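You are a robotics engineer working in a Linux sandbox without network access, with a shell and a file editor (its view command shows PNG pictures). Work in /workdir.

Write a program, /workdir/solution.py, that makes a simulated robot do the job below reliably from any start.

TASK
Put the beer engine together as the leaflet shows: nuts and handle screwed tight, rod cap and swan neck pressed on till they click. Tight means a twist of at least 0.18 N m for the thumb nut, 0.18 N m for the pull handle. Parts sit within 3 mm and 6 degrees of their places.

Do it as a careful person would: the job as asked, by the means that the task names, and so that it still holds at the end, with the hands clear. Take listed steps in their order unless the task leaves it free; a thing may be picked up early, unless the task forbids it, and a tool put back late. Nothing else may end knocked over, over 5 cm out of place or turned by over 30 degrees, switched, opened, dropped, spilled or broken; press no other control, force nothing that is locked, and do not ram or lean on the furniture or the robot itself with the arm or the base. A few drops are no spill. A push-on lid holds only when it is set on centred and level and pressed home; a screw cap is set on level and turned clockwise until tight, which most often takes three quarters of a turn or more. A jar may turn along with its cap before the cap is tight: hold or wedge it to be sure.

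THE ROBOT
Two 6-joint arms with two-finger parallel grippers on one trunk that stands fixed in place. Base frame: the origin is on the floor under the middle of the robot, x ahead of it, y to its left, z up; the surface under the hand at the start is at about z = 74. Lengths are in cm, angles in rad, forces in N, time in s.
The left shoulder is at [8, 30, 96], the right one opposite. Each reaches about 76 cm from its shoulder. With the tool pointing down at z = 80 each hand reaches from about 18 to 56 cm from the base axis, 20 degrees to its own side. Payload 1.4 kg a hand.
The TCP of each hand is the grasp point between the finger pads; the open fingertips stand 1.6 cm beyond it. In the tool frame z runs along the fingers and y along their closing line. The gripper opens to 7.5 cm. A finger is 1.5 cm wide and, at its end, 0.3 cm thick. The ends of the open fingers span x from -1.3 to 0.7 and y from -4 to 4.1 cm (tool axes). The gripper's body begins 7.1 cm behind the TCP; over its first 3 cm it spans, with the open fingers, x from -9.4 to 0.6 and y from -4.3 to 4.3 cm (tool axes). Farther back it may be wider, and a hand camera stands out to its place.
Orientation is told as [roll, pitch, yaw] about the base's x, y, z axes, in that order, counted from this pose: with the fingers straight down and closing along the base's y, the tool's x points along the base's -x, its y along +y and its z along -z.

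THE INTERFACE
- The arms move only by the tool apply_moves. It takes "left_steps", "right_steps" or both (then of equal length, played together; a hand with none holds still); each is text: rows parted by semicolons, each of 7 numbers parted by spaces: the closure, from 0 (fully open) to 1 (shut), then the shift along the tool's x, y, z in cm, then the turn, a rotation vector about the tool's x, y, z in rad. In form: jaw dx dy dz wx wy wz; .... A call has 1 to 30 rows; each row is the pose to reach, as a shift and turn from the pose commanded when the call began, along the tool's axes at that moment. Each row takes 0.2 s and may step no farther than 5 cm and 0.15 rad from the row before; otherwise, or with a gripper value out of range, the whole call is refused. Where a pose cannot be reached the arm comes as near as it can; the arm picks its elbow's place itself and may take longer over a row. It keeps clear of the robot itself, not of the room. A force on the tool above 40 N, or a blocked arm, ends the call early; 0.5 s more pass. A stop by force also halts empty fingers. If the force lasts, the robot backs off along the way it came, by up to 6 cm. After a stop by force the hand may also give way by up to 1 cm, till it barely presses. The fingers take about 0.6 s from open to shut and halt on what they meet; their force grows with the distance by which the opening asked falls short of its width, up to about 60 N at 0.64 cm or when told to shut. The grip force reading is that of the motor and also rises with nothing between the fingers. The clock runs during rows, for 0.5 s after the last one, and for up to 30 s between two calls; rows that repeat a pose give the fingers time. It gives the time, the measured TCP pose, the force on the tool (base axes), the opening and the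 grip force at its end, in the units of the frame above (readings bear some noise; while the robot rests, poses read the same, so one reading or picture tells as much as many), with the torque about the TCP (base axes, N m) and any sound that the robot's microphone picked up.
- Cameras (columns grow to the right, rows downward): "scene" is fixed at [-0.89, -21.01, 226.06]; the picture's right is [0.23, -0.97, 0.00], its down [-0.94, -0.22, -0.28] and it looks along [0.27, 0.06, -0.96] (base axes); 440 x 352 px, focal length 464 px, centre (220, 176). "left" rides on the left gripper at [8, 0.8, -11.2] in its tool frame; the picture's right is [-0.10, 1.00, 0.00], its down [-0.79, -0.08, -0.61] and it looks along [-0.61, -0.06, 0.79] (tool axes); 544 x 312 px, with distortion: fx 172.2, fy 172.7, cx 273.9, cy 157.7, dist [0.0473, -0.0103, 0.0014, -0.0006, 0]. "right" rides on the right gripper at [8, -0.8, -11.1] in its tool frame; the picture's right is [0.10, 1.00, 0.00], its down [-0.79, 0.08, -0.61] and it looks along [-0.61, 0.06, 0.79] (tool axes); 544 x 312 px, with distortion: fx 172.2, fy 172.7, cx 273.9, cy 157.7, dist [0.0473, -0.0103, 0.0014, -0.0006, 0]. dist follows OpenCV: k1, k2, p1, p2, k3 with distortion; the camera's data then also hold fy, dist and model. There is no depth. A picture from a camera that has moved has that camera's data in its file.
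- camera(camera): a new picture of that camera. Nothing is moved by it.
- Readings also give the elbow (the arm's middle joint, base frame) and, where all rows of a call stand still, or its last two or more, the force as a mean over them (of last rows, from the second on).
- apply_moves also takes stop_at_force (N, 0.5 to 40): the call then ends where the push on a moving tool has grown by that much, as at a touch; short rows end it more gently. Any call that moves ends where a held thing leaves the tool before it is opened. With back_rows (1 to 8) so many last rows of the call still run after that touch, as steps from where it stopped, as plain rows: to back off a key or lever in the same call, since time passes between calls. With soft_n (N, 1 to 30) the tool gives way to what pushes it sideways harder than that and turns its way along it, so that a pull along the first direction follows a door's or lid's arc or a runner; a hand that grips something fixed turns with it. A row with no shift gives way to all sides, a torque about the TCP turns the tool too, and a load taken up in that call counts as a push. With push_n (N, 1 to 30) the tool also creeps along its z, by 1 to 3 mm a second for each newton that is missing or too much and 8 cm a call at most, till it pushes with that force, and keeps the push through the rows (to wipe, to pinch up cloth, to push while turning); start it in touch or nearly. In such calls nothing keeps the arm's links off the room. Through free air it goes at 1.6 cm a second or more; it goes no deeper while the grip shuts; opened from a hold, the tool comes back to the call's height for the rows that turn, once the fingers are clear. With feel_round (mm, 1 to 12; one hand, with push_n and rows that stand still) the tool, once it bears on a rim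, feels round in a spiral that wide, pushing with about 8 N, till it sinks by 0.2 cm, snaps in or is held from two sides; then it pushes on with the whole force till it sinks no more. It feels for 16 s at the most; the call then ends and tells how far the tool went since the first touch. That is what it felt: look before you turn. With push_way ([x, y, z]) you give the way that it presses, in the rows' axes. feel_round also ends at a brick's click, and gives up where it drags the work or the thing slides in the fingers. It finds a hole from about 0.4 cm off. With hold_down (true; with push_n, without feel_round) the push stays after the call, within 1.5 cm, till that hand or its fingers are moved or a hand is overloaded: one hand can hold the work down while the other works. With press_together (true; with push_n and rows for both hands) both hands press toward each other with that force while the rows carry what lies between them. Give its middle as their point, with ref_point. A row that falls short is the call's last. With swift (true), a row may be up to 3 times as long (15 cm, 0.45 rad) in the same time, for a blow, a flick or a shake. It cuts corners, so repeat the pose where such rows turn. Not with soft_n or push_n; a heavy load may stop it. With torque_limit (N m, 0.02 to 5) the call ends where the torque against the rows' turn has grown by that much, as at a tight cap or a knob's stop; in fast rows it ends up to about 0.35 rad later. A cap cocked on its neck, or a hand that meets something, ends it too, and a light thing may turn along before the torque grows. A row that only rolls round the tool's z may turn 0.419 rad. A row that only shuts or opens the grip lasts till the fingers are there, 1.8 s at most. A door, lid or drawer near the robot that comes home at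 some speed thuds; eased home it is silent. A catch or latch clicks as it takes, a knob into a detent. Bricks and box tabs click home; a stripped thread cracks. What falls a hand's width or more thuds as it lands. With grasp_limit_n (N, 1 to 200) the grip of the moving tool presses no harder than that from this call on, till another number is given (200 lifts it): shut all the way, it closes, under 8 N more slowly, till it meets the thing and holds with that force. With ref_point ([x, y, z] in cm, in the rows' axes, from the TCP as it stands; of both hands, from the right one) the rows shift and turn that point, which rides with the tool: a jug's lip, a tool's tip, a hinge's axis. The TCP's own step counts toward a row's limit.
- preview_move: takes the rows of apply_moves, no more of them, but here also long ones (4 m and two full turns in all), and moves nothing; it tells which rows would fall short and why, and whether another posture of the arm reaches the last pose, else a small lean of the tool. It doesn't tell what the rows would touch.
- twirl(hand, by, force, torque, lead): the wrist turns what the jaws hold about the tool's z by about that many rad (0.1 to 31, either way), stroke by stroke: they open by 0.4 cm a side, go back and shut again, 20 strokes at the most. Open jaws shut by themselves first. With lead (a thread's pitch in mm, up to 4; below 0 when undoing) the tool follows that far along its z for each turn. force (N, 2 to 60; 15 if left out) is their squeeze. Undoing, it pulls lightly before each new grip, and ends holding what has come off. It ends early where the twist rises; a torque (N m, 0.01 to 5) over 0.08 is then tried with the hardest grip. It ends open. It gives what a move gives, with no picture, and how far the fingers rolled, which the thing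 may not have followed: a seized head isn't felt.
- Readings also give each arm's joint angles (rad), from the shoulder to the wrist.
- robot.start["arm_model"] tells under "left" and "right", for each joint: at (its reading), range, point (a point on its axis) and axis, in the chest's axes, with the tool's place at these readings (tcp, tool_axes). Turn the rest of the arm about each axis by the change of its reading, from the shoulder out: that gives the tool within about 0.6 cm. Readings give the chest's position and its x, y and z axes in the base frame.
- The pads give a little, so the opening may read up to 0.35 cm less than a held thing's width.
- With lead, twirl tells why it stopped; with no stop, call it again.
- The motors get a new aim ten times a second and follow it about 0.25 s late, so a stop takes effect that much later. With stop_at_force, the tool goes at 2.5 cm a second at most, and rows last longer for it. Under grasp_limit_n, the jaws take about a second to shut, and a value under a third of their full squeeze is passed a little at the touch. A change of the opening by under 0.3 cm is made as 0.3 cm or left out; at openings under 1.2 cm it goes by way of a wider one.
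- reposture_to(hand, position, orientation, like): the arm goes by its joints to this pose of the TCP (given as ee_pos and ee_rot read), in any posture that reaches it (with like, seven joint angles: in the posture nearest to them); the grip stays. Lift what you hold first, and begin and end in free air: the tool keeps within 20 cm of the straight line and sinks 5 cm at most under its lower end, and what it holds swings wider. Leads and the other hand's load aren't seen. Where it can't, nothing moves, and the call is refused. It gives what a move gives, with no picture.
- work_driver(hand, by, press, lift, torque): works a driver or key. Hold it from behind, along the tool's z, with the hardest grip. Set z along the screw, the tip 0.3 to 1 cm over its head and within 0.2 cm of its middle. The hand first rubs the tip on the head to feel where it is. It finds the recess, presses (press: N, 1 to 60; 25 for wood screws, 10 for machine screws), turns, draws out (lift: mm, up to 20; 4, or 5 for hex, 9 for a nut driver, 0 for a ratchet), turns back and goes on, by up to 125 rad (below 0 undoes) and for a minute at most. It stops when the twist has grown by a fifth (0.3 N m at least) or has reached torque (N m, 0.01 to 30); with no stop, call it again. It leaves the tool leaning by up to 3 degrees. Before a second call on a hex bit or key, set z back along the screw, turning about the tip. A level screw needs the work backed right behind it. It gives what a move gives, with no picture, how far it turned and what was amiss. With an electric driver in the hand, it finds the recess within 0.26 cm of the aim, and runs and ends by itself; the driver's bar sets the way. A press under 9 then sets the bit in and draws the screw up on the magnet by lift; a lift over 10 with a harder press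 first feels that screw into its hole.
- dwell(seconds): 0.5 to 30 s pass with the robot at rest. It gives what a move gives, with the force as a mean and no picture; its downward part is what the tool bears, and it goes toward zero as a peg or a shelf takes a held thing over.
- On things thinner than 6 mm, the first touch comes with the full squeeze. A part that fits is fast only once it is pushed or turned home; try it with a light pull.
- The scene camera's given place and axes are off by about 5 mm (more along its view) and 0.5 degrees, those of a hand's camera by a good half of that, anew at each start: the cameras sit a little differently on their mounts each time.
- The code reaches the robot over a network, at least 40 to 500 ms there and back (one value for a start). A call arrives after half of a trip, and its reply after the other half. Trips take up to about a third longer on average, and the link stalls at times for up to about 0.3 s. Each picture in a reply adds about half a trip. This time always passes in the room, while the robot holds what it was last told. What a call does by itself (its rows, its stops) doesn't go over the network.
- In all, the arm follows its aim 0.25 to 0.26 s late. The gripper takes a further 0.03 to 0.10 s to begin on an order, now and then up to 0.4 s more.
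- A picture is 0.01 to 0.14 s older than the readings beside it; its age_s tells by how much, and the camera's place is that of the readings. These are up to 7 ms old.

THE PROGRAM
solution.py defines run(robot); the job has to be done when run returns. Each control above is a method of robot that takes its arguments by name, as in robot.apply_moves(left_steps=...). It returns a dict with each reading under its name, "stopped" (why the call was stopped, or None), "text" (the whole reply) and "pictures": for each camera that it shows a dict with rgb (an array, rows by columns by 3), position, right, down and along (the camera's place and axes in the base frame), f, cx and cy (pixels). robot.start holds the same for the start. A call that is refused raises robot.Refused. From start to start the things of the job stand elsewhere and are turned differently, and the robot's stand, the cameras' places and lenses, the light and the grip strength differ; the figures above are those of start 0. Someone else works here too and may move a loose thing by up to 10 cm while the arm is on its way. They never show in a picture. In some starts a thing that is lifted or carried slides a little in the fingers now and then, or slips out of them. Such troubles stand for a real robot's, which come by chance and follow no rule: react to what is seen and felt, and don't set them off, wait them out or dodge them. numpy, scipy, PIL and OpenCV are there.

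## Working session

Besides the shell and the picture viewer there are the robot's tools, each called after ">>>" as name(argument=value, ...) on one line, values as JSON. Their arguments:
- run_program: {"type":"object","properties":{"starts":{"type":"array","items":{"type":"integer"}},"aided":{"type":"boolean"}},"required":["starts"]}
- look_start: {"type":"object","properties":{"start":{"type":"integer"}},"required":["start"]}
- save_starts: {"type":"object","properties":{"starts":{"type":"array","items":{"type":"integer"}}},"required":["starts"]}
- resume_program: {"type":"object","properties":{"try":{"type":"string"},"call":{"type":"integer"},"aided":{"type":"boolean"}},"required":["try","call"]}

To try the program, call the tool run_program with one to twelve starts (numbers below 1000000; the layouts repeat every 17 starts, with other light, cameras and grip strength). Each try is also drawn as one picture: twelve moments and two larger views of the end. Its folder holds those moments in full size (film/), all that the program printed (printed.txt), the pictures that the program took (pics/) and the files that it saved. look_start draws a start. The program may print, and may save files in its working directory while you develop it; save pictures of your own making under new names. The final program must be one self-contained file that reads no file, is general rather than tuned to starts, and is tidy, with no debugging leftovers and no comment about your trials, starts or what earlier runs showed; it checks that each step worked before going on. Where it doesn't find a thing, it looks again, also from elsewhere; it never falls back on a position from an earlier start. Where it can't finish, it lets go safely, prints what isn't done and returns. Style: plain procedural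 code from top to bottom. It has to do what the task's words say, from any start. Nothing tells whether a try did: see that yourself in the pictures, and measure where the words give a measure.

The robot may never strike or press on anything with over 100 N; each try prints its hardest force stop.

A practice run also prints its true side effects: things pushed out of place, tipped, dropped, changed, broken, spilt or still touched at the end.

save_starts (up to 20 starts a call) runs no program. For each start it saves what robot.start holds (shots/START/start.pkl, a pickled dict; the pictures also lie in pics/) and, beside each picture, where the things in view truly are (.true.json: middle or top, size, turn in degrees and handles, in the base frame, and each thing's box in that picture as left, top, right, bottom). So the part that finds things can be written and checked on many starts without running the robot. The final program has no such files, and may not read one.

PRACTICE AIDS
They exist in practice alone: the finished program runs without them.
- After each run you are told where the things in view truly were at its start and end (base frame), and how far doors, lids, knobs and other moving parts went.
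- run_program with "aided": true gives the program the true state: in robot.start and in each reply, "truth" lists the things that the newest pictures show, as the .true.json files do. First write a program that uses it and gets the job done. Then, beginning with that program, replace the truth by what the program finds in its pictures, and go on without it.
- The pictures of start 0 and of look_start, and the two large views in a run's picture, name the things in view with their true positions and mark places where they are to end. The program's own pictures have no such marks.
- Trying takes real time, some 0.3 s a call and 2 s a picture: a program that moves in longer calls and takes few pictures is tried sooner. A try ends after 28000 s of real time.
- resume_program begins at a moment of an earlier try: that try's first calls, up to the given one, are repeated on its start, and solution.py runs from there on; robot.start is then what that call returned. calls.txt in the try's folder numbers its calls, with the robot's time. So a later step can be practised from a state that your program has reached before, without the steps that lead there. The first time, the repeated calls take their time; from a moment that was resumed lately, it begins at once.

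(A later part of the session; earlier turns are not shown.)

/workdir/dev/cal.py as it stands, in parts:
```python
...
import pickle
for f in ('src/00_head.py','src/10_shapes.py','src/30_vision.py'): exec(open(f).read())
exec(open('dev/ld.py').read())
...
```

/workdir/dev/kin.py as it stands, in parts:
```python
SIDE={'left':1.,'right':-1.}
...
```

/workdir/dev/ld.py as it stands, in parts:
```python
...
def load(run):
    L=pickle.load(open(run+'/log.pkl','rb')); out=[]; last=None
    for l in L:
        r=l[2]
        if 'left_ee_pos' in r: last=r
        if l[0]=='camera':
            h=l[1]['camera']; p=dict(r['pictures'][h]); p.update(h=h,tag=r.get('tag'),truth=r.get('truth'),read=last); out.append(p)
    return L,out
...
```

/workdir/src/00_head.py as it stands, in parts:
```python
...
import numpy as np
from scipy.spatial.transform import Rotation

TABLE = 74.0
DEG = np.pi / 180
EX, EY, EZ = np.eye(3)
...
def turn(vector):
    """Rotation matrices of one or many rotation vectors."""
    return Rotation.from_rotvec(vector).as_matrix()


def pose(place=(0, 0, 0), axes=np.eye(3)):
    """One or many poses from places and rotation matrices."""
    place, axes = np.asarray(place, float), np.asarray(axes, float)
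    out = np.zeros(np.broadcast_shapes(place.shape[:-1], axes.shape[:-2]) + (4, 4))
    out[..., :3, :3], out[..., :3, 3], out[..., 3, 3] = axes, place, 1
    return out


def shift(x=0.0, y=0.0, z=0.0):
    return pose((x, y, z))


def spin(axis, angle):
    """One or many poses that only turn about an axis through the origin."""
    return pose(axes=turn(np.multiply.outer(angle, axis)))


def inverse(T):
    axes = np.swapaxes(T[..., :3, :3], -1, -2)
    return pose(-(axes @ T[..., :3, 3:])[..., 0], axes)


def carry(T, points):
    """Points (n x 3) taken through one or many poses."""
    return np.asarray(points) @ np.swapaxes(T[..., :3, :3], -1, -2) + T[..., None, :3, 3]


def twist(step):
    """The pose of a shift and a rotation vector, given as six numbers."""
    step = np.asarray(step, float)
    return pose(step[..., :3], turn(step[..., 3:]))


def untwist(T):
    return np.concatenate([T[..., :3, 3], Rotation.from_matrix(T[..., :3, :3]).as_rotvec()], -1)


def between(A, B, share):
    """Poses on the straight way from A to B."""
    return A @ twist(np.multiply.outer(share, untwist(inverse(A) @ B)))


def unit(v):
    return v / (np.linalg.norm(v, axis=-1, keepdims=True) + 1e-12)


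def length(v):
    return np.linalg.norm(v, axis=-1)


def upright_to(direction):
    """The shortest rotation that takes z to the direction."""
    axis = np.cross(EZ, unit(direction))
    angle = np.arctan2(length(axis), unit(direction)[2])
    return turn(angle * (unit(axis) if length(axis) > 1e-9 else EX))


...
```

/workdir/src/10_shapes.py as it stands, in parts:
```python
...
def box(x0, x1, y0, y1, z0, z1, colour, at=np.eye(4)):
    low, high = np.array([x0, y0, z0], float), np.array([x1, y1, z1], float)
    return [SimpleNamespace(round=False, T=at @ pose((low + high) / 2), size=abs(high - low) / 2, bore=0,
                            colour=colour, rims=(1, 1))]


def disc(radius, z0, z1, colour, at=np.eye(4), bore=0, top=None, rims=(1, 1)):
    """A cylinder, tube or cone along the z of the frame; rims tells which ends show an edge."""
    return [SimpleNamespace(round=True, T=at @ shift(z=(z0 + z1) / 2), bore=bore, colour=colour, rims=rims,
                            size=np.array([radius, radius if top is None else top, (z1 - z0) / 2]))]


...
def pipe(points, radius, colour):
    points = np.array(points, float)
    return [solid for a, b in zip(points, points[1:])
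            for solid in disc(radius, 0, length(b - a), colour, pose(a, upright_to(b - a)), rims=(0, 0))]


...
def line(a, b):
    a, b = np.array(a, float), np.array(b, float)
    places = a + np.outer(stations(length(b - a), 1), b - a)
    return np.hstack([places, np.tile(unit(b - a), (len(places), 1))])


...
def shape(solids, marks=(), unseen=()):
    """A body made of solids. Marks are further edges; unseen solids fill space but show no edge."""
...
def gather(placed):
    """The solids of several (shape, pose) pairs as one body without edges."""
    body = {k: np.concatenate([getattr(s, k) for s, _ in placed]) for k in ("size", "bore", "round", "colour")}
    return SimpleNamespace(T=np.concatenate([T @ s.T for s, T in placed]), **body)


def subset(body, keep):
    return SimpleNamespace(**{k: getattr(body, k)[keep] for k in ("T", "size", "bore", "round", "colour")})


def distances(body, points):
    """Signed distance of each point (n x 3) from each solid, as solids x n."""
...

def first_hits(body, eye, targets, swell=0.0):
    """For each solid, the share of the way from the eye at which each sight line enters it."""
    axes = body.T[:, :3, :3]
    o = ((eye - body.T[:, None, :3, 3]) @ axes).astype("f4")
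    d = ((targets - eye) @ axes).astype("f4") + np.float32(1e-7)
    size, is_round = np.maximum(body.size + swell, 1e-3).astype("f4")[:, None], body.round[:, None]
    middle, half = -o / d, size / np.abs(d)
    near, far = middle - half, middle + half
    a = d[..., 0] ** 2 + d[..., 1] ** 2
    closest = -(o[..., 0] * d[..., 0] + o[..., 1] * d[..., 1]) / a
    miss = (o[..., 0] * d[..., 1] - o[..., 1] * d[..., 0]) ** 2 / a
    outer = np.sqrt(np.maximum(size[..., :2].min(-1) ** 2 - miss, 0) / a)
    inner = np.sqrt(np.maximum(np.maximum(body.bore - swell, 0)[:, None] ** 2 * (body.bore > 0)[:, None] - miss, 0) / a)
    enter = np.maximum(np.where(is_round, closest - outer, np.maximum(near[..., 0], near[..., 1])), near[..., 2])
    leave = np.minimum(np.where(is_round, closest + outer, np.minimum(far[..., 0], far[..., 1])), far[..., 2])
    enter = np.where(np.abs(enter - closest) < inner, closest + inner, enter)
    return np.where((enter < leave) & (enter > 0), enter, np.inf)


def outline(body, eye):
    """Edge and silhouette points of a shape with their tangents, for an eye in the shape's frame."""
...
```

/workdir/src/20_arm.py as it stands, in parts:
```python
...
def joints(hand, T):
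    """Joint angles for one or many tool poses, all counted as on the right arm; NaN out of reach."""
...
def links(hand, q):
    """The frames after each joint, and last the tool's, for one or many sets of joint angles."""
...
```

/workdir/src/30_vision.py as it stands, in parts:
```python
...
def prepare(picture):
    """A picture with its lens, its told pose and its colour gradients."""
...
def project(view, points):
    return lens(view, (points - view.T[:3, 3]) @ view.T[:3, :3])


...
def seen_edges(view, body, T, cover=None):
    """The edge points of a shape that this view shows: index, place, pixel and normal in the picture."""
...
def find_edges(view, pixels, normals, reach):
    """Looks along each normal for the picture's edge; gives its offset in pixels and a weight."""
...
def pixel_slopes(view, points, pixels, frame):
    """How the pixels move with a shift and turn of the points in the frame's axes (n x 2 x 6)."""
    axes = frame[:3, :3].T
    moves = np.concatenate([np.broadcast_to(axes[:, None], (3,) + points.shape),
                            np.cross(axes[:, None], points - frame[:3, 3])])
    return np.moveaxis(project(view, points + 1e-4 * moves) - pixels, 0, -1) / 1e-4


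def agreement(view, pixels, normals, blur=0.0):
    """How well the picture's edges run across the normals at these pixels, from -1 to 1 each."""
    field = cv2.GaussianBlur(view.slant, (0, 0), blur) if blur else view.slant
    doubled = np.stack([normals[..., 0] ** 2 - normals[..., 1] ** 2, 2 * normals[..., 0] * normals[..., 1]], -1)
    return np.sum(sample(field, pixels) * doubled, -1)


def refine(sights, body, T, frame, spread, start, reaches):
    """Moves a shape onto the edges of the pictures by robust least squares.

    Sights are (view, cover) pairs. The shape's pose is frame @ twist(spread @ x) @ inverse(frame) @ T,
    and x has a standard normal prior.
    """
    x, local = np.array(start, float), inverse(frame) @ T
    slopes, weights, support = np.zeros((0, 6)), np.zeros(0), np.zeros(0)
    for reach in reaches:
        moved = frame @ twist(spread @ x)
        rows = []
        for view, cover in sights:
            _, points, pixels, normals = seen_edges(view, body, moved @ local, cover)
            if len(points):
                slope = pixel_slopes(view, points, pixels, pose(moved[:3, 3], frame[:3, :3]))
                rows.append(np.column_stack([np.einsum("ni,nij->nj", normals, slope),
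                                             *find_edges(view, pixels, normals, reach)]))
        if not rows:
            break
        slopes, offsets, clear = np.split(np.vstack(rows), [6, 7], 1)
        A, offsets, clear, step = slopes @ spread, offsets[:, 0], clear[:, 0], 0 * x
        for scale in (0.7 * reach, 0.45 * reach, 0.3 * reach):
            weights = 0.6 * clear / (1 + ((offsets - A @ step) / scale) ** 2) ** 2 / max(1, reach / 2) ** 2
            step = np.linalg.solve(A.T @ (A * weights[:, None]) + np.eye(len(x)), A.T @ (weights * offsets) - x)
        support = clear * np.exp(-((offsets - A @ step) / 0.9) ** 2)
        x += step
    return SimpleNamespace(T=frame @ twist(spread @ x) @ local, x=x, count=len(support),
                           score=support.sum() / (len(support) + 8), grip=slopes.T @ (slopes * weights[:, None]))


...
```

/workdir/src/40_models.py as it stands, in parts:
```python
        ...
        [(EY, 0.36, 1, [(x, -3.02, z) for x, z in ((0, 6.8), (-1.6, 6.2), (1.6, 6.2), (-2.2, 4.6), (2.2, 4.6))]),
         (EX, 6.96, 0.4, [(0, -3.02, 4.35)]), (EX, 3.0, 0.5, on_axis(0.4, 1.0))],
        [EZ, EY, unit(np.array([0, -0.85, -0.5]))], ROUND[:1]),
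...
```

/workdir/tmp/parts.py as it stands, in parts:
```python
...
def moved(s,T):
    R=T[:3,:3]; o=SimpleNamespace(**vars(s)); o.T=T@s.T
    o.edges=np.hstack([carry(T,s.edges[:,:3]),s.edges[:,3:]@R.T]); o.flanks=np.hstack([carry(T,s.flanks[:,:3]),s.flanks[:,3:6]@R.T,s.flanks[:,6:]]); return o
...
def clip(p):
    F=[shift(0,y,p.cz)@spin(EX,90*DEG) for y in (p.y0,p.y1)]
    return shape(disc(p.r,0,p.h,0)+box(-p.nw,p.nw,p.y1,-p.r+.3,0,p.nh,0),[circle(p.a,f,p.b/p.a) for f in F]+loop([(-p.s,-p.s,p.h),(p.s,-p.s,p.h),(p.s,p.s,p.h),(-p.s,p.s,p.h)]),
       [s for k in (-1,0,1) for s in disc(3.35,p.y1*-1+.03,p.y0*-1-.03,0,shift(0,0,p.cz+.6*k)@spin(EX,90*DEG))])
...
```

```bash
cd /workdir && cp src/30_vision.py dev/vision_old.py && sed -i "s#'src/30_vision.py'#'dev/vision_old.py'#" dev/cal.py && python3 - <<'EOF'
s=open('src/30_vision.py').read()
s=s[:s.index('def refine(')]+'''def moved(T, frame, step):
    """A pose after a shift and turn that are given in the frame."""
    return frame @ twist(step) @ inverse(frame) @ T


def refine(pairs, frame, start, reaches):
    """Moves shapes onto the edges of pictures by robust least squares.

    Each pair is a view, the solids that may hide things in it, a shape, its pose and its play. The
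    unknowns x have a standard normal prior, and move the shape against that view by play @ x in the frame.
    """
    x = np.array(start, float)
    for reach in reaches:
        rows = [np.zeros((0, len(x) + 3))]
        for number, (view, cover, body, T, play) in enumerate(pairs):
            _, points, pixels, normals = seen_edges(view, body, moved(T, frame, play @ x), cover)
            if len(points):
                slope = pixel_slopes(view, points, pixels, frame @ pose((play @ x)[:3]))
                rows.append(np.column_stack([np.einsum("ni,nij->nj", normals, slope) @ play,
                                             *find_edges(view, pixels, normals, reach), [number] * len(points)]))
        rows = np.vstack(rows)
        A, (offsets, clear, owner), step = rows[:, :-3], rows[:, -3:].T, 0 * x
        for scale in (0.7 * reach, 0.45 * reach, 0.3 * reach):
            weights = 0.6 * clear / (1 + ((offsets - A @ step) / scale) ** 2) ** 2 / max(1, reach / 2) ** 2
            known = A.T @ (A * weights[:, None]) + np.eye(len(x))
            step = np.linalg.solve(known, A.T @ (weights * offsets) - x)
        x += step
    support = np.bincount(owner.astype(int), clear * np.exp(-((offsets - A @ step) / 0.9) ** 2), len(pairs))
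    counts = np.bincount(owner.astype(int), minlength=len(pairs))
    return SimpleNamespace(x=x, doubt=np.linalg.inv(known), counts=counts, scores=support / (counts + 8),
                           count=counts.sum(), score=support.sum() / (counts.sum() + 8))


def fit(sights, body, T, frame, play, tries=3):
    """Searches the prior's range for the pose that suits the (view, cover) pairs best and refines it."""
    play = np.diag(play)[:, np.array(play) > 0] if np.ndim(play) == 1 else play
    n, seen = play.shape[1], []
    for view, cover in sights:
        _, points, pixels, normals = seen_edges(view, body, T, cover)
        thin = slice(None, None, len(points) // 250 + 1)
        if len(points):
            seen.append((view, points[thin], normals[thin],
                         pixel_slopes(view, points[thin], pixels[thin], frame) @ play))
    starts = [np.zeros(n)]
    sway = max([np.median(length(np.einsum("ni,nij->nj", normals, slope))) for _, _, normals, slope in seen] + [0])
    if sway > 0.8 and tries > 1:
        chance = np.random.default_rng(0)
        crowd = chance.normal(0, 1.2, (900, n))
        for blur, scatter in ((min(sway / 4, 3), 0.4), (min(sway / 8, 2), 0.2), (0.7, 0)):
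            moves = moved(np.eye(4), frame, crowd @ play.T)
            merit = np.hstack([agreement(view, project(view, carry(moves, points)), normals, blur)
                               for view, points, normals, _ in seen]).mean(1)
            best = crowd[np.argsort(-merit * np.exp(-0.01 * np.sum(crowd ** 2, 1)))[:60]]
            crowd = np.vstack([best, np.repeat(best, 12, 0) + chance.normal(0, scatter, (720, n))])
        for x in best:
            apart = [np.sqrt(np.mean((seen[0][3] @ (x - other)) ** 2)) for other in starts[1:]]
            if len(starts) < tries and min(apart + [9]) > 1.5:
                starts.append(x)
    pairs = [(view, cover, body, T, play) for view, cover in sights]
    found = max((refine(pairs, frame, x, (4, 2.5, 1.6)) for x in starts),
                key=lambda f: f.score * np.exp(-0.01 * f.x @ f.x))
    found = refine(pairs, frame, found.x, (1.6, 1.4))
    found.T = moved(T, frame, play @ found.x)
    return found
'''
open('src/30_vision.py','w').write(s)
s=open('src/10_shapes.py').read()
s=s.replace('''def first_hits(''','''def gaps(body, centres, radii, most=2.5):
    """For each set of balls (sets x balls x 3), the least distance from the solids, up to most."""
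    flat = centres.reshape(-1, 3).astype("f4")
    radii = np.broadcast_to(radii, centres.shape[:-1]).ravel().astype("f4")
    least, columns, reach = np.full(len(flat), most, "f4"), flat.T.copy(), radii + np.float32(most)
    half = np.where(body.round[:, None], np.maximum(body.size, body.size[:, [1, 0, 2]]), body.size)
    half, middle = (np.abs(body.T[:, :3, :3]) @ half[..., None])[..., 0].astype("f4"), body.T[:, :3, 3].astype("f4")
    low, high = (columns - reach).min(1, initial=1e3), (columns + reach).max(1, initial=-1e3)
    for i in np.flatnonzero(np.all((middle + half > low) & (middle - half < high), 1)):
        near = np.flatnonzero(np.abs(columns[2] - middle[i, 2]) - reach < half[i, 2])
        for axis in (1, 0):
            near = near[np.abs(columns[axis, near] - middle[i, axis]) - reach[near] < half[i, axis]]
        if len(near):
            least[near] = np.minimum(least[near], distances(subset(body, [i]), flat[near])[0] - radii[near])
    return least.reshape(centres.shape[:-1]).min(-1)


def first_hits(''')
open('src/10_shapes.py','w').write(s)
EOF
cat > src/50_hand.py <<'EOF'


# ---------------------------------------------------------------- the hands

OPEN = 7.5
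LOWEST = np.array([-2.0, -1.53, 0.42, -1.53, -1.53, -2.05])
HIGHEST = np.array([2.0, 2.05, 3.0, 1.53, 1.53, 2.05])
LIMBS = {1: [(0, 0, z, 4.2) for z in (9, 15, 21, 26)],
         2: [(-4, 0, 2, 4)] + [(-6, 0, z, 3.8) for z in (6, 11, 16, 20.5, 24.5)],
         3: [(0, 0, 3, 3.6), (0, 0, 7.4, 3.2), (-3.5, 0, 7.4, 3.3), (-7, 0, 7.4, 3.3)]}


def finger_section(z):
    """Front, back and thickness of a finger at this place along the tool's z."""
    levels = (-7, -5, -4, -2, -0.8, 1.55)
    return (np.interp(z, levels, (0.65, 0.65, 0.65, 0.65, 0.65, 0.47)),
            np.interp(z, levels, (-9.4, -5.5, -4.37, -3.1, -2.32, -0.59)),
            np.interp(z, levels, (2.3, 2.29, 1.86, 1.0, 0.61, 0.36)))


def hand_balls(mount):
    """Balls that fill a hand, as x, y, z, radius and the side that they go to when the jaws open."""
    rows, z = [], 1.4
    while z > -6.6:
        front, back, thick = finger_section(z)
        r = thick / 2
        spots = np.linspace(back + 0.85 * r, front - 0.85 * r, int((front - back - thick) / (1.4 * r)) + 2)
        rows += [(x, side * r, z, r, side) for x in spots for side in (-1, 1)]
        z -= 1.4 * r
    rows += [(x, y, -8.6, 1.85, 0) for x in np.linspace(-8, -0.8, 5) for y in np.linspace(-2.9, 2.9, 4)]
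    rows += [(-4.4, 0, z, 3.3, 0) for z in (-12, -15, -18)]
    camera = mount[:3, 3] - 0.9 * mount[:3, 2]
    rows += [(*camera, 1.5, 0)] + [(*(camera + s * ((-2, 0, -13) - camera)), 0.8, 0) for s in (0.25, 0.45, 0.65)]
    return np.array(rows)


def hand_solids(width, mount):
    solids = box(-9.4, 0.65, -4.4, 4.4, -6, -10, BLACK) + disc(3, -20, -10, BLACK, shift(-4.4))
    levels = (1.6, 0.8, 0, -1, -2, -3, -4, -5, -6)
    for side in (-1, 1):
        for z0, z1 in zip(levels, levels[1:]):
            front, back, thick = finger_section(z1)
            solids += box(back, front, side * width / 2, side * (width / 2 + thick), z0, z1, BLACK)
    camera = mount @ shift(z=-1.2)
    return solids + box(-1.1, 1.1, -1.1, 1.1, -1, 1, BLACK, camera) + pipe([camera[:3, 3], (-2, 0, -13)], 0.5, BLACK)


def finger_shape(width):
    """The edges of the fingers that the hand's own camera sees."""
    marks = []
    for side in (-1, 1):
        outer = [(x, side * (width / 2 + thick), z) for x, thick, z in
                 ((0.47, 0.36, 1.55), (0.65, 0.61, -0.8), (0.65, 1.0, -2), (0.65, 2.29, -5))]
        inner = [(x, side * (width / 2 + thick), z) for x, thick, z in
                 ((-4.37, 0, -4), (-2.47, 0, -1), (-0.59, 0, 1.55), (0.47, 0, 1.55), (0.74, 0.22, -5))]
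        marks += [line(a, b) for chain in (outer, inner) for a, b in zip(chain, chain[1:])]
        marks.append(line((-1.2, side * width / 2, -5.89), (0.4, side * width / 2, -5.89)))
    return shape([], marks, box(-1, 0, -1, 1, -14, -13, BLACK))


def jaw_balls(arm, width):
    """The hand's balls in the tool's frame, for one or many openings."""
    return arm.balls[:, :3] + np.multiply.outer(np.asarray(width) / 2, arm.balls[:, 4:] * EY)


def limb_balls(arm, q):
    frames = links(arm.side, q)
    centres = [carry(arm.stand @ frames[k], np.array(rows)[:, :3]) for k, rows in LIMBS.items()]
    return np.concatenate(centres, -2), np.array([row[3] for rows in LIMBS.values() for row in rows])


def grips(kind, arm):
    """The ways to hold a kind of part: tool poses in the part's frame, widths and worth."""
    if arm.side in kind.grips:
        return kind.grips[arm.side]
    pad = np.array([(x, 0, z) for z in np.arange(1.45, -2, -0.12)
                    for x in np.arange(finger_section(z)[0] - 0.1, finger_section(z)[1] + 0.1, -0.12)])
    tilts = spin(EY, -np.r_[-180:20:10, 20:70:5, 70:180:10] * DEG) @ pose(axes=DOWN)
    hands = (tilts[:, None] @ pose([(0.2, 0, -0.7), (0.1, 0, -1.15)])).reshape(-1, 4, 4)
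    found = []
    for closing, width, worth, points in kind.sites:
        frames = pose(axes=[upright_to(sign * closing) for sign in (1, -1)]) @ SIDEWAYS
        if closing[2] == 0:
            frames = spin(EZ, np.arctan2(-closing[0], closing[1]) + np.array([0, np.pi]))
        frames = frames[:1] if len(kind.spins) > 2 else frames
        G = (pose(points)[:, None, None] @ frames[:, None] @ hands).reshape(-1, 4, 4)
        G = G[gaps(kind.shape, carry(G, jaw_balls(arm, width + 0.3)), arm.balls[:, 3], 0.2) > 0.03]
        hold = np.ones(len(G))
        for side in (-1, 1):
            spots = carry(G, pad + side * width / 2 * EY)
            touch = gaps(kind.shape, spots.reshape(-1, 1, 3), 0, 0.1).reshape(len(G), -1) < 0.025
            count = touch.sum(1) + 1e-6
            spread = touch @ np.sum(pad ** 2, 1) / count - np.sum((touch @ pad / count[:, None]) ** 2, 1)
            hold = np.minimum(hold, (count > 5) * np.sqrt(np.sqrt(np.abs(spread)) / 0.45))
        found.append((G[hold > 0], np.full(np.sum(hold > 0), width), worth * hold[hold > 0]))
    kind.grips[arm.side] = [np.concatenate(column) for column in zip(*found)]
    return kind.grips[arm.side]
EOF
cat > src/60_robot.py <<'EOF'


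# ---------------------------------------------------------------- the robot

world = SimpleNamespace()


class Trouble(Exception):
    """A step did not go as planned."""


def new_arm(side, start):
    """An arm's record. Its true joints are the read ones plus offsets, and its true base is the stand."""
    read = read_pose(start, side)
    told = inverse(read) @ prepare(start["pictures"][side]).T
    return SimpleNamespace(side=side, read=read, home=read, aim=read, lag=np.zeros(6), jaw=0.0, width=OPEN, load=None,
                           told=told, mount=told, offsets=np.zeros(6), stand=np.eye(4), balls=hand_balls(told))


def read_pose(reply, side):
    return pose(reply[side + "_ee_pos"], Rotation.from_euler("xyz", reply[side + "_ee_rot"]).as_matrix() @ DOWN)


def other(arm):
    return world.arms[arm.side == "left"]


def angles(arm, T):
    """The true joint angles that put the tool at true poses."""
    return joints(arm.side, inverse(arm.stand) @ T)


def tool_at(arm, q):
    return arm.stand @ links(arm.side, q)[-1]


def now(arm):
    """The true pose of the tool."""
    return tool_at(arm, joints(arm.side, arm.read) + arm.offsets)


def slack(arm, q):
    """How far true joint angles are from the ends of their ranges; negative out of reach."""
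    q = q - arm.offsets
    return np.nan_to_num(np.minimum(q - LOWEST, HIGHEST - q).min(-1), nan=-1)


def miss(A, B):
    """The shift and turn, in base axes, that take the pose A to B."""
    return np.r_[B[:3, 3] - A[:3, 3], Rotation.from_matrix(B[:3, :3] @ A[:3, :3].T).as_rotvec()]


def call(name, **arguments):
    try:
        reply = getattr(world.robot, name)(**arguments)
    except world.robot.Refused as refusal:
        raise Trouble(f"the robot refused: {refusal}")
    for arm in world.arms:
        if arm.side + "_ee_pos" in reply:
            arm.read, arm.width = read_pose(reply, arm.side), reply[arm.side + "_width"]
            arm.force, arm.torque = np.array(reply[arm.side + "_force"]), np.array(reply[arm.side + "_torque"])
    return reply


def play_rows(arm, aims, **options):
    """Runs the commanded pose through the aims; gives the last reply."""
    chain = np.concatenate([arm.aim[None], aims])
    steps = untwist(inverse(chain[:-1]) @ chain[1:])
    counts = np.maximum(length(steps[:, :3]) / 4.9, length(steps[:, 3:]) / 0.147).astype(int) + 1
    aims = np.concatenate([between(A, B, np.arange(1, n + 1) / n) for A, B, n in zip(chain, chain[1:], counts)])
    for batch in np.array_split(aims, (len(aims) + 29) // 30):
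        rows = [" ".join(f"{v:.5f}" for v in (arm.jaw, *row)) for row in untwist(inverse(arm.aim) @ batch)]
        reply = call("apply_moves", **{arm.side + "_steps": "; ".join(rows)}, **options)
        arm.aim = batch[-1]
        if reply["stopped"] or "push_n" in options or "soft_n" in options or "out of reach" in reply["text"]:
            arm.aim, arm.lag = arm.read, np.zeros(6)
            break
    return reply


def send(arm, poses, **options):
    """Runs the tool through true poses, a row for each."""
    q = angles(arm, np.reshape(poses, (-1, 4, 4))) - arm.offsets
    if np.isnan(q).any():
        raise Trouble(f"the {arm.side} arm cannot reach")
    aims = links(arm.side, q)[-1]
    return play_rows(arm, pose(aims[:, :3, 3] + arm.lag[:3], turn(arm.lag[3:]) @ aims[:, :3, :3]), **options)


def glide(arm, T, step=1.5, **options):
    """Moves the tool straight to a true pose, by at most the step in each row."""
    way = miss(now(arm), T)
    n = int(max(length(way[:3]), 15 * length(way[3:])) / step) + 1
    return send(arm, between(now(arm), T, np.arange(1, n + 1) / n), **options)


def settle(arm, T, within=0.06, rounds=2):
    """Takes up the joints' friction and sag until the readings put the tool at the pose."""
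    for _ in range(rounds):
        error = miss(now(arm), T)
        if length(error[:3]) < within and length(error[3:]) < within / 8:
            break
        arm.lag = np.clip(arm.lag + 0.7 * error, -np.repeat([1.2, 0.04], 3), np.repeat([1.2, 0.04], 3))
        send(arm, T)


def set_jaws(arm, width, **options):
    arm.jaw = float(np.clip(1 - width / OPEN, 0, 1))
    return play_rows(arm, arm.aim[None], **options)


def arm_body(arm, limbs=True):
    """The solids of an arm where it stands."""
    solids = [(shape([], unseen=hand_solids(arm.width, arm.mount)), now(arm))]
    if limbs:
        centres, radii = limb_balls(arm, angles(arm, now(arm)))
        balls = [s for c, r in zip(centres, radii) for s in disc(r, -0.8 * r, 0.8 * r, BLACK, pose(c))]
        solids.append((shape([], unseen=balls), np.eye(4)))
    return solids


def look(arm):
    """A new picture of the hand's camera, at its calibrated place."""
    view = prepare(call("camera", camera=arm.side)["pictures"][arm.side])
    arm.read = view.read = view.T @ inverse(arm.told)
    view.arm, view.tool = arm, now(arm)
    view.T = view.tool @ arm.mount
    view.hands = arm_body(arm, limbs=False) + arm_body(other(arm))
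    return view
EOF
cat > src/70_plan.py <<'EOF'


# ---------------------------------------------------------------- planning moves

ROOM = shape([], unseen=box(-40, 160, -160, 160, TABLE - 40, TABLE, WOOD) + box(-30, 15, -45, 45, TABLE, 88, BLACK)
             + box(-30, 10, -18, 18, 88, 140, BLACK))


def scenery(*without):
    """The (shape, pose) pairs of everything on the table but the given things and what the hands hold."""
    skipped = [id(thing) for thing in without + tuple(arm.load for arm in world.arms)]
    return [(BASE, world.engine)] + [(thing.shape, thing.T) for thing in world.things if id(thing) not in skipped]


def obstacles(*without, arm=None):
    """What a move has to keep clear of; with an arm given, the other arm counts too."""
    return gather([(ROOM, np.eye(4))] + scenery(*without) + (arm_body(other(arm)) if arm else []))


def part_balls(body):
    """Balls, as x, y, z and radius, that cover a part."""
    thin = body.flanks[body.flanks[:, 6] < 1]
    rims = np.vstack([outline(body, eye)[0] for eye in 1e3 * np.eye(3)[:2]])
    rims = rims[np.unique(np.round(rims / 0.9), axis=0, return_index=True)[1]]
    return np.vstack([np.column_stack([rims, np.full(len(rims), 0.1)]), thin[::3][:, [0, 1, 2, 6]]])


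def clearance(arm, q, width, body, load=None, most=2.5):
    """How far the arm stays from the solids at each set of true joint angles."""
    tool = tool_at(arm, q)
    least = gaps(body, carry(tool, jaw_balls(arm, width)), arm.balls[:, 3], most)
    least = np.minimum(least, gaps(body, *limb_balls(arm, q), most))
    if load:
        balls = part_balls(load.shape)
        least = np.minimum(least, gaps(body, carry(tool @ load.in_hand, balls[:, :3]), balls[:, 3], most))
    return least


def ease(arm, T, width, body, wanted=0.6):
    """From 0 to 1, how well the tool can stand at each of the poses."""
    q = angles(arm, T)
    free = slack(arm, q)
    good, out = np.flatnonzero(free > 0.02), np.zeros(len(T))
    if len(good):
        gap = clearance(arm, q[good], np.broadcast_to(width, len(T))[good], body, most=wanted)
        out[good] = np.sqrt(np.minimum(free[good] / 0.25, 1) * np.clip((gap - 0.08) / (wanted - 0.08), 0, 1))
    return out


def pace(A, B):
    """The way between poses, with turns counted as the distance that the hand's body goes."""
    way = untwist(inverse(A) @ B)
    return np.maximum(length(way[..., :3]), 25 * length(way[..., 3:]))


def way_points(arm, start, goal):
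    """Joint angles of the start, the goal, and poses that a way between them might pass."""
    poses = [start, goal]
    for end in (start, goal):
        inward = unit((arm.home[:3, 3] - (20, 0, 0) - end[:3, 3]) * (1, 1, 0))
        poses += [pose(up * EZ + back * inward) @ end for up in (0, 4, 9, 16, 24) for back in (0, 6, 14) if up + back]
        poses += [end @ shift(z=-back) for back in (3, 7, 13)]
    chance = np.random.default_rng(1)
    for middle in between(start, goal, chance.uniform(0, 1, 40)):
        place = middle[:3, 3] + chance.uniform((-18, -12, 2), (2, 12, 28))
        poses.append(pose(place, turn(chance.normal(0, 0.2, 3)) @ middle[:3, :3]))
    return angles(arm, np.array(poses + [arm.home]))


def route(arm, goal, width):
    """Tool poses, one for each row, along a way to the goal that keeps clear; None if there is none."""
    body, q = obstacles(arm=arm), way_points(arm, now(arm), goal)
    if slack(arm, q[1]) < 0:
        return None
    q = np.vstack([q[:2], q[2:][slack(arm, q[2:]) > 0.03]])
    gap = clearance(arm, q, width, body, arm.load)
    ends = tool_at(arm, q[:2])

    def needed(T):
        return np.min([np.minimum(min(gap[k], 1) - 0.15 + 0.2 * pace(T, ends[k]), 2) for k in (0, 1)], 0)

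    q = q[gap >= needed(tool_at(arm, q))]
    poses = tool_at(arm, q)
    far = pace(np.repeat(poses, len(q), 0), np.tile(poses, (len(q), 1, 1))).reshape(len(q), -1)
    cost, legs = far + 6, {}
    while True:
        total, before = dijkstra(cost, indices=1, return_predecessors=True)
        if np.isinf(total[0]):
            return None
        chain = [0]
        while chain[-1] != 1:
            chain.append(before[chain[-1]])
        for i, j in zip(chain, chain[1:]):
            if (i, j) not in legs:
                passed = np.linspace(q[i], q[j], int(far[i, j] / 0.9) + 3)
                legs[i, j] = tool_at(arm, passed), clearance(arm, passed, width, body, arm.load)
                if np.any(legs[i, j][1] < needed(legs[i, j][0])):
                    cost[i, j] = cost[j, i] = np.inf
                    break
        else:
            return np.concatenate([paced(*legs[leg], arm.load) for leg in zip(chain, chain[1:])])


def paced(poses, gap, loaded):
    """Picks rows from closely spaced poses, the shorter the nearer they come to things."""
    step = np.clip(1.2 + 1.3 * gap[1:], 1.2, 3.2 if loaded else 4.4)
    time = np.r_[0, np.cumsum(pace(poses[:-1], poses[1:]) / step + 1e-6)]
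    n = int(time[-1]) + 1
    return poses[np.unique(np.searchsorted(time, np.arange(1, n + 1) / n * time[-1] - 1e-9))]


def travel(arm, goal, width=None):
    """Takes the tool to a pose by a way that keeps clear, and sets the opening of an empty hand."""
    rows = route(arm, goal, arm.width if width is None else max(width, arm.width))
    if rows is None and park(other(arm)):
        rows = route(arm, goal, arm.width)
    if rows is None:
        raise Trouble(f"no clear way for the {arm.side} arm")
    if width is not None:
        arm.jaw = 1 - width / OPEN
    arm.lag = np.zeros(6)
    reply = send(arm, rows)
    if reply["stopped"] or pace(now(arm), goal) > 3:
        raise Trouble(f"the {arm.side} arm was stopped: {reply['stopped']}")


def park(arm):
    """Takes an arm out of the way, high at its own side; tells whether it moved."""
    goal = pose((24, 38 * SIDE[arm.side], 106), turn(0.4 * SIDE[arm.side] * EZ) @ turn(-0.3 * EY) @ DOWN)
    rows = route(arm, goal, arm.width) if pace(now(arm), goal) > 3 else None
    if rows is not None:
        send(arm, rows)
    return rows is not None


# ---------------------------------------------------------------- planning grips

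def narrow(score, check):
    """Lowers each positive score to what the check gives for its index."""
    alive = np.flatnonzero(score > 0)
    if len(alive):
        score[alive] = np.minimum(score[alive], check(alive))
    return score


def stands(arm, part, T, rise, wider, wanted=None):
    """For each grip and each spin of the part, how well the hand can hold it at T and bring it there.

    Rise is the shift by which the part leaves its place, and the jaws open by wider to let go. Gives the
    scores, the tool poses, and the shifts by which the open hand backs off.
    """
    G, widths, _ = grips(part.kind, arm)
    spins = len(part.kind.spins)
    tools = (T @ part.kind.spins @ G[:, None]).reshape(-1, 4, 4)
    shut = np.repeat(widths, spins)
    wide = np.minimum(shut + wider, OPEN)
    around = obstacles(part)
    including = gather([(around, np.eye(4)), (part.shape, T)])
    score = np.ones(len(tools)) if wanted is None else np.repeat(wanted, spins).astype(float)
    key = arm.balls[:, 3] > 1.4
    score *= carry(tools, arm.balls[key, :3])[..., 2].min(1) > TABLE + 1.5
    narrow(score, lambda i: ease(arm, tools[i], wide[i], around))
    for share in np.linspace(1, 0, int(length(rise) / 1.5) + 1, endpoint=False):
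        narrow(score, lambda i: ease(arm, pose(share * rise) @ tools[i], shut[i], around))
    backs = np.stack([-3.5 * tools[:, :3, 2], 3.5 * unit(EZ - 0.4 * tools[:, :3, 2])])
    ways = np.stack([score, 0.95 * score])
    for way, back in zip(ways, backs):
        for share in (1, 0.3, 0.6):
            narrow(way, lambda i: ease(arm, pose(share * back[i]) @ tools[i], wide[i], including, 0.25))
    back = backs[ways.argmax(0), np.arange(len(tools))]
    return ways.max(0).reshape(-1, spins), tools.reshape(-1, spins, 4, 4), back.reshape(-1, spins, 3)
EOF
sed -i 's/^from scipy.spatial.transform import Rotation/from scipy.sparse.csgraph import dijkstra\nfrom scipy.spatial.transform import Rotation/' src/00_head.py
cat > dev/off.py <<'EOF'
# offline world from truth (dev only)
import glob,pickle,json,time,sys
for f in sorted(glob.glob('src/[0-8]*.py')): exec(compile(open(f).read(),f,'exec'))
np.set_printoptions(precision=2,suppress=True,linewidth=170)
BOSS=[(57.4,-13),(52.5,16),(51.6,17.2),(63,8),(58.5,3),(62,-3),(57.5,8),(56.5,-2),(60,7),(62.5,-2),(57.5,3),(57,-13),(56,1),(57,7),(62.5,9),(62.5,-12),(62.5,-13)]
def true_T(t):
    n=t['name']; c=np.array(t['centre'],float); R=spin(EZ,t['yaw']*DEG)
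    if n=='peg board': return pose((c[0],c[1],74))@R
    if n=='parts block': return pose((c[0],c[1],74))@R
    k=KINDS[n]
    if n=='pivot pin': R=R@SIDEWAYS
    elif t['tilt']>20: R=R@spin(EY,-t['tilt']*DEG)
    return pose(c)@R@pose(-k.middle)
def things_of(truth):
    out=[]
    for t in truth:
        k=KINDS.get(t['name']); out.append(SimpleNamespace(name=t['name'],kind=k,shape=k.shape if k else (PEG_BOARD if t['name']=='peg board' else PARTS_BLOCK),T=true_T(t),placed=False))
    return out
def load_world(s):
    st=pickle.load(open(f'shots/{s}/start.pkl','rb')); T={}
    for c in('left','right','scene'):
        d=json.load(open(f'shots/{s}/pics/000_{c}.true.json')); d=d if isinstance(d,list) else d['things']
        for t in d: T[(t['name'],tuple(t['centre']))]=t
    world.arms=[new_arm(h,st) for h in('left','right')]; world.things=things_of(T.values())
    world.engine=pose((*BOSS[s],74))@spin(EZ,-90*DEG); return st
EOF
cat > tmp/feas.py <<'EOF'
exec(open('dev/off.py').read())
STEPS=[('sealing ring',shift(z=3.6),2,.6),('inlet poppet',shift(z=2.37),2.2,.6),('pump cylinder',shift(z=2.57),2.5,.8),('piston',shift(z=3.8),7.3,.8),('cylinder head',shift(z=10.07),6.8,.8),
('thumb nut',shift(0,STUD,11.45),2.2,.7),('thumb nut',shift(0,-STUD,11.45),2.2,.7),('gland bush',shift(z=10.47),6.3,.7),('rocker arm',shift(POST,0,13.4),3.5,.7),('rod cap',shift(z=14.3),2.5,.7),('pivot pin',shift(0,2.39,14.74)@shift(POST)@SIDEWAYS,5.4,.7),
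('drip catcher',shift(TRAY,0,2.07),2,.7),('swan neck',shift(OUTLET,0,10.77),2.8,.8),('pump clip',shift(POST,0,15.75),3.8,.7),('pull handle',shift(POST,0,16.9),2.7,.7)]
for s in map(int,sys.argv[1:]):
    load_world(s); out=[]; t0=time.time()
    for name,goal,rise,wider in STEPS:
        part=[t for t in world.things if t.name==name and not t.placed][0]; G=world.engine@goal; best=(0,); pk=pl=0
        if name=='sealing ring': G=G@shift(z=.15)
        for arm in world.arms:
            g,w,worth=grips(part.kind,arm)
            b,tb,_=stands(arm,part,G,rise*G[:3,2],wider)
            a,ta,_=stands(arm,part,part.T,3*EZ,1.4,b.max(1)>0)
            tot=worth*a.max(1)*b.max(1); i=tot.argmax(); pl=max(pl,(worth*b.max(1)).max())
            if tot[i]>best[0]:
                T=inverse(world.engine)@tb[i,b[i].argmax()]; best=(tot[i],arm.side[0],round(np.degrees(np.arccos(-T[2,2]))),round(np.degrees(np.arctan2(-T[0,2],T[1,2]))))
        out.append(f"{name.split()[-1][:4]} "+(f"{best[0]:.2f}{best[1]}{best[2]}/{best[3]}" if best[0] else f'--({pl:.2f})'))
        part.T=G if name!='sealing ring' else world.engine@shift(z=2.07); part.placed=True
    print(s,' '.join(out),round(time.time()-t0),flush=True)
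EOF
export OMP_NUM_THREADS=1 OPENBLAS_NUM_THREADS=1; (timeout 550 python3 tmp/feas.py 0 2 3 5 7 10 11 14 > tmp/f1.txt 2>&1 &  timeout 550 python3 tmp/feas.py 15 16 1 4 6 8 9 12 13 > tmp/f2.txt 2>&1; wait); cat tmp/f1.txt tmp/f2.txt
```

```text
Traceback (most recent call last):
  File "/workdir/tmp/feas.py", line 11, in <module>
    g,w,worth=grips(part.kind,arm)
              ~~~~~^^^^^^^^^^^^^^^
  File "src/50_hand.py", line 91, in grips
    touch = gaps(kind.shape, spots.reshape(-1, 1, 3), 0, 0.1).reshape(len(G), -1) < 0.025
            ~~~~~~~~~~~~~~~~~~~~~~~~~~~~~~~~~~~~~~~~~~~~~~~~~~~~~~~~~^^^^^^^^^^^^
ValueError: cannot reshape array of size 0 into shape (0,newaxis)
Traceback (most recent call last):
  File "/workdir/tmp/feas.py", line 11, in <module>
    g,w,worth=grips(part.kind,arm)
              ~~~~~^^^^^^^^^^^^^^^
  File "src/50_hand.py", line 91, in grips
    touch = gaps(kind.shape, spots.reshape(-1, 1, 3), 0, 0.1).reshape(len(G), -1) < 0.025
            ~~~~~~~~~~~~~~~~~~~~~~~~~~~~~~~~~~~~~~~~~~~~~~~~~~~~~~~~~^^^^^^^^^^^^
ValueError: cannot reshape array of size 0 into shape (0,newaxis)
```

```bash
cd /workdir && sed -i 's/reshape(len(G), -1) < 0.025/reshape(len(G), len(pad)) < 0.025/' src/50_hand.py && export OMP_NUM_THREADS=1 OPENBLAS_NUM_THREADS=1 && python3 - <<'EOF'
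exec(open('dev/off.py').read())
load_world(2)
for n,k in KINDS.items():
    t=time.time(); G,w,v=grips(k,world.arms[0]); print(n,len(G),{float(x):int((w==x).sum()) for x in set(w)},v.max().round(2) if len(v) else 0,round(time.time()-t,1),k.rests[:,2,3],k.middle,k.span)
EOF
```

```text
sealing ring 104 {0.53: 104} 0.78 0.0 [-0.] [ 0.   -0.    0.25] [5.8  5.78 0.5 ]
inlet poppet 351 {1.28: 82, 2.8: 219, 1.12: 50} 0.85 0.0 [-0.    0.46  1.99  2.62] [-0.    0.    1.31] [2.8  2.8  2.62]
pump cylinder 492 {5.44: 492} 1.0 0.1 [-0.    2.72] [0.   0.   3.75] [5.44 5.44 7.5 ]
piston 305 {0.98: 241, 0.7: 64} 1.0 0.0 [-0.    2.63] [-0.   -0.    5.99] [ 4.5   4.5  11.97]
cylinder head 3126 {1.38: 1224, 5.58: 1902} 1.0 0.3 [-0.    1.97  2.79  5.49  5.49] [-1.48  0.    1.25] [ 8.55 10.98  2.5 ]
thumb nut 410 {2.6: 410} 0.92 0.0 [-0.    1.3   1.58] [0.   0.   0.79] [2.6  2.6  1.58]
gland bush 328 {2.4: 328} 0.95 0.0 [-0.    1.2   2.19] [-0.    0.    1.09] [2.4  2.4  2.19]
rocker arm 1121 {0.82: 204, 1.44: 202, 2.4: 287, 1.94: 192, 4.3: 236} 1.0 0.1 [-0.   1.2  1.2] [-3.8   0.    2.58] [11.9   2.4   5.15]
rod cap 328 {1.88: 328} 1.0 0.0 [-0.    0.94  1.77] [-0.    0.    0.85] [1.88 1.87 1.7 ]
pivot pin 293 {0.78: 47, 1.64: 246} 1.0 0.0 [0.86 0.4  6.15] [-0.    0.    3.08] [1.72 1.71 6.15]
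drip catcher 2436 {1.95: 868, 5.6: 1568} 1.0 0.1 [-0.   2.8  2.8] [0.   0.   0.97] [10.    5.6   1.95]
swan neck 462 {0.98: 462} 1.0 0.0 [0.87 0.87] [-3.16  0.    8.24] [ 8.08  1.74 16.49]
pump clip 874 {0.36: 664, 3.0: 210} 1.0 0.1 [-0.    3.2   1.77] [-0.   -0.85  4.16] [6.95 4.69 8.31]
pull handle 121 {2.98: 54, 3.6: 67} 1.0 0.0 [-0.    1.49] [0.  0.  9.4] [ 3.61  2.96 18.8 ]
```

```bash
cd /workdir && sed -i 's/(EX, 6.96, 0.4/(EX, 6.88, 0.4/' src/40_models.py && export OMP_NUM_THREADS=1 OPENBLAS_NUM_THREADS=1; (timeout 550 python3 tmp/feas.py 0 2 3 5 7 10 11 14 > tmp/f1.txt 2>&1 &  timeout 550 python3 tmp/feas.py 15 16 1 4 6 8 9 12 13 > tmp/f2.txt 2>&1; wait); cat tmp/f1.txt tmp/f2.txt
```

```text
0 ring 0.47r50/-45 popp 0.73l55/-75 cyli 1.00l50/-25 pist 1.00l55/-60 head 0.86r35/0 nut 0.79r45/-10 nut 0.79l45/-65 bush 0.54l55/-65 arm 1.00r25/0 cap 0.84r25/-5 pin 0.88r79/49 catc 0.90l55/-90 neck --(1.00) clip --(0.33) hand 1.00r40/-10 7
2 ring 0.47l50/-100 popp 0.73l55/-90 cyli 1.00l20/0 pist 1.00l20/-85 head 0.92l10/0 nut 0.78l40/-85 nut 0.79l0/0 bush 0.60l20/-80 arm --(1.00) cap 0.86l20/-75 pin 0.37l30/0 catc 1.00l40/-90 neck --(0.00) clip 0.28r45/0 hand 1.00l45/-70 9
3 ring 0.47l50/-65 popp 0.73l55/-75 cyli 1.00l35/-25 pist 1.00l40/-35 head 0.21r55/0 nut 0.78l50/-10 nut 0.79l45/-80 bush 0.56l40/-40 arm --(0.93) cap 0.81l50/-65 pin 0.88r79/49 catc --(0.00) neck --(0.00) clip 0.33r55/0 hand 1.00r60/25 4
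5 ring 0.31r60/-20 popp 0.73l55/-75 cyli 1.00l45/-25 pist 1.00l50/-50 head 0.78r40/0 nut 0.78r50/5 nut 0.79l45/-70 bush 0.56r40/20 arm --(0.99) cap 0.81l50/-50 pin 0.37r30/0 catc --(0.00) neck --(0.81) clip --(0.72) hand 1.00r50/15 4
7 ring 0.41l55/-100 popp 0.73l55/-90 cyli 1.00l30/-25 pist 1.00l40/-60 head 0.94l50/0 nut 0.79l45/-10 nut 0.79r45/-35 bush 0.57l35/-35 arm 0.99r40/0 cap 0.82r40/70 pin 0.37r30/0 catc 1.00l30/-90 neck --(1.00) clip 1.00r55/90 hand 1.00r45/-5 7
10 ring 0.47l50/-100 popp 0.73l55/-90 cyli 1.00l30/-25 pist 1.00l35/-55 head --(1.00) nut 0.78l50/-70 nut 0.79l45/-90 bush --(0.57) arm --(0.99) cap 0.81r50/-10 pin 0.88r79/49 catc 1.00l40/-90 neck --(0.78) clip 1.00r60/90 hand 1.00r50/0 6
11 ring 0.47r50/-50 popp --(0.73) cyli 1.00l50/-25 pist 1.00l55/-60 head 0.92r40/0 nut 0.79r45/-10 nut 0.79l45/-70 bush 0.56r40/-40 arm 1.00r20/0 cap 0.84r25/-10 pin 0.88r79/49 catc 1.00l50/-90 neck 0.36r65/90 clip --(0.33) hand 1.00r40/-15 5
14 ring 0.47l50/-65 popp 0.73l55/-80 cyli 1.00l35/-25 pist 1.00l40/-45 head --(1.00) nut 0.79l45/-10 nut 0.79l45/-80 bush 0.56l40/-50 arm --(0.96) cap 0.81l50/-65 pin 0.88r79/49 catc --(0.00) neck --(0.00) clip --(1.00) hand 1.00r60/25 5
15 ring 0.47r50/-35 popp 0.34l60/-60 cyli 1.00l60/-25 pist 1.00l65/-55 head 0.94r50/0 nut 0.79r45/-10 nut 0.79r45/-45 bush --(0.57) arm --(0.99) cap 0.81r50/-30 pin 0.88r79/49 catc --(0.00) neck --(0.75) clip 0.33r55/0 hand 1.00r50/-10 6
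16 ring 0.47r50/-35 popp 0.29l60/-60 cyli 1.00l70/-5 pist 1.00l65/-50 head --(1.00) nut 0.79r45/-10 nut 0.79r45/-45 bush 0.57r35/0 arm --(0.99) cap 0.81r50/-35 pin 0.88r79/49 catc --(0.00) neck --(0.56) clip --(0.33) hand 1.00r50/-15 4
/workdir/tmp/feas.py:16: RuntimeWarning: invalid value encountered in arccos
  T=inverse(world.engine)@tb[i,b[i].argmax()]; best=(tot[i],arm.side[0],round(np.degrees(np.arccos(-T[2,2]))),round(np.degrees(np.arctan2(-T[0,2],T[1,2]))))
Traceback (most recent call last):
  File "/workdir/tmp/feas.py", line 16, in <module>
    T=inverse(world.engine)@tb[i,b[i].argmax()]; best=(tot[i],arm.side[0],round(np.degrees(np.arccos(-T[2,2]))),round(np.degrees(np.arctan2(-T[0,2],T[1,2]))))
                                                                          ~~~~~^^^^^^^^^^^^^^^^^^^^^^^^^^^^^^^^
ValueError: cannot convert float NaN to integer
```

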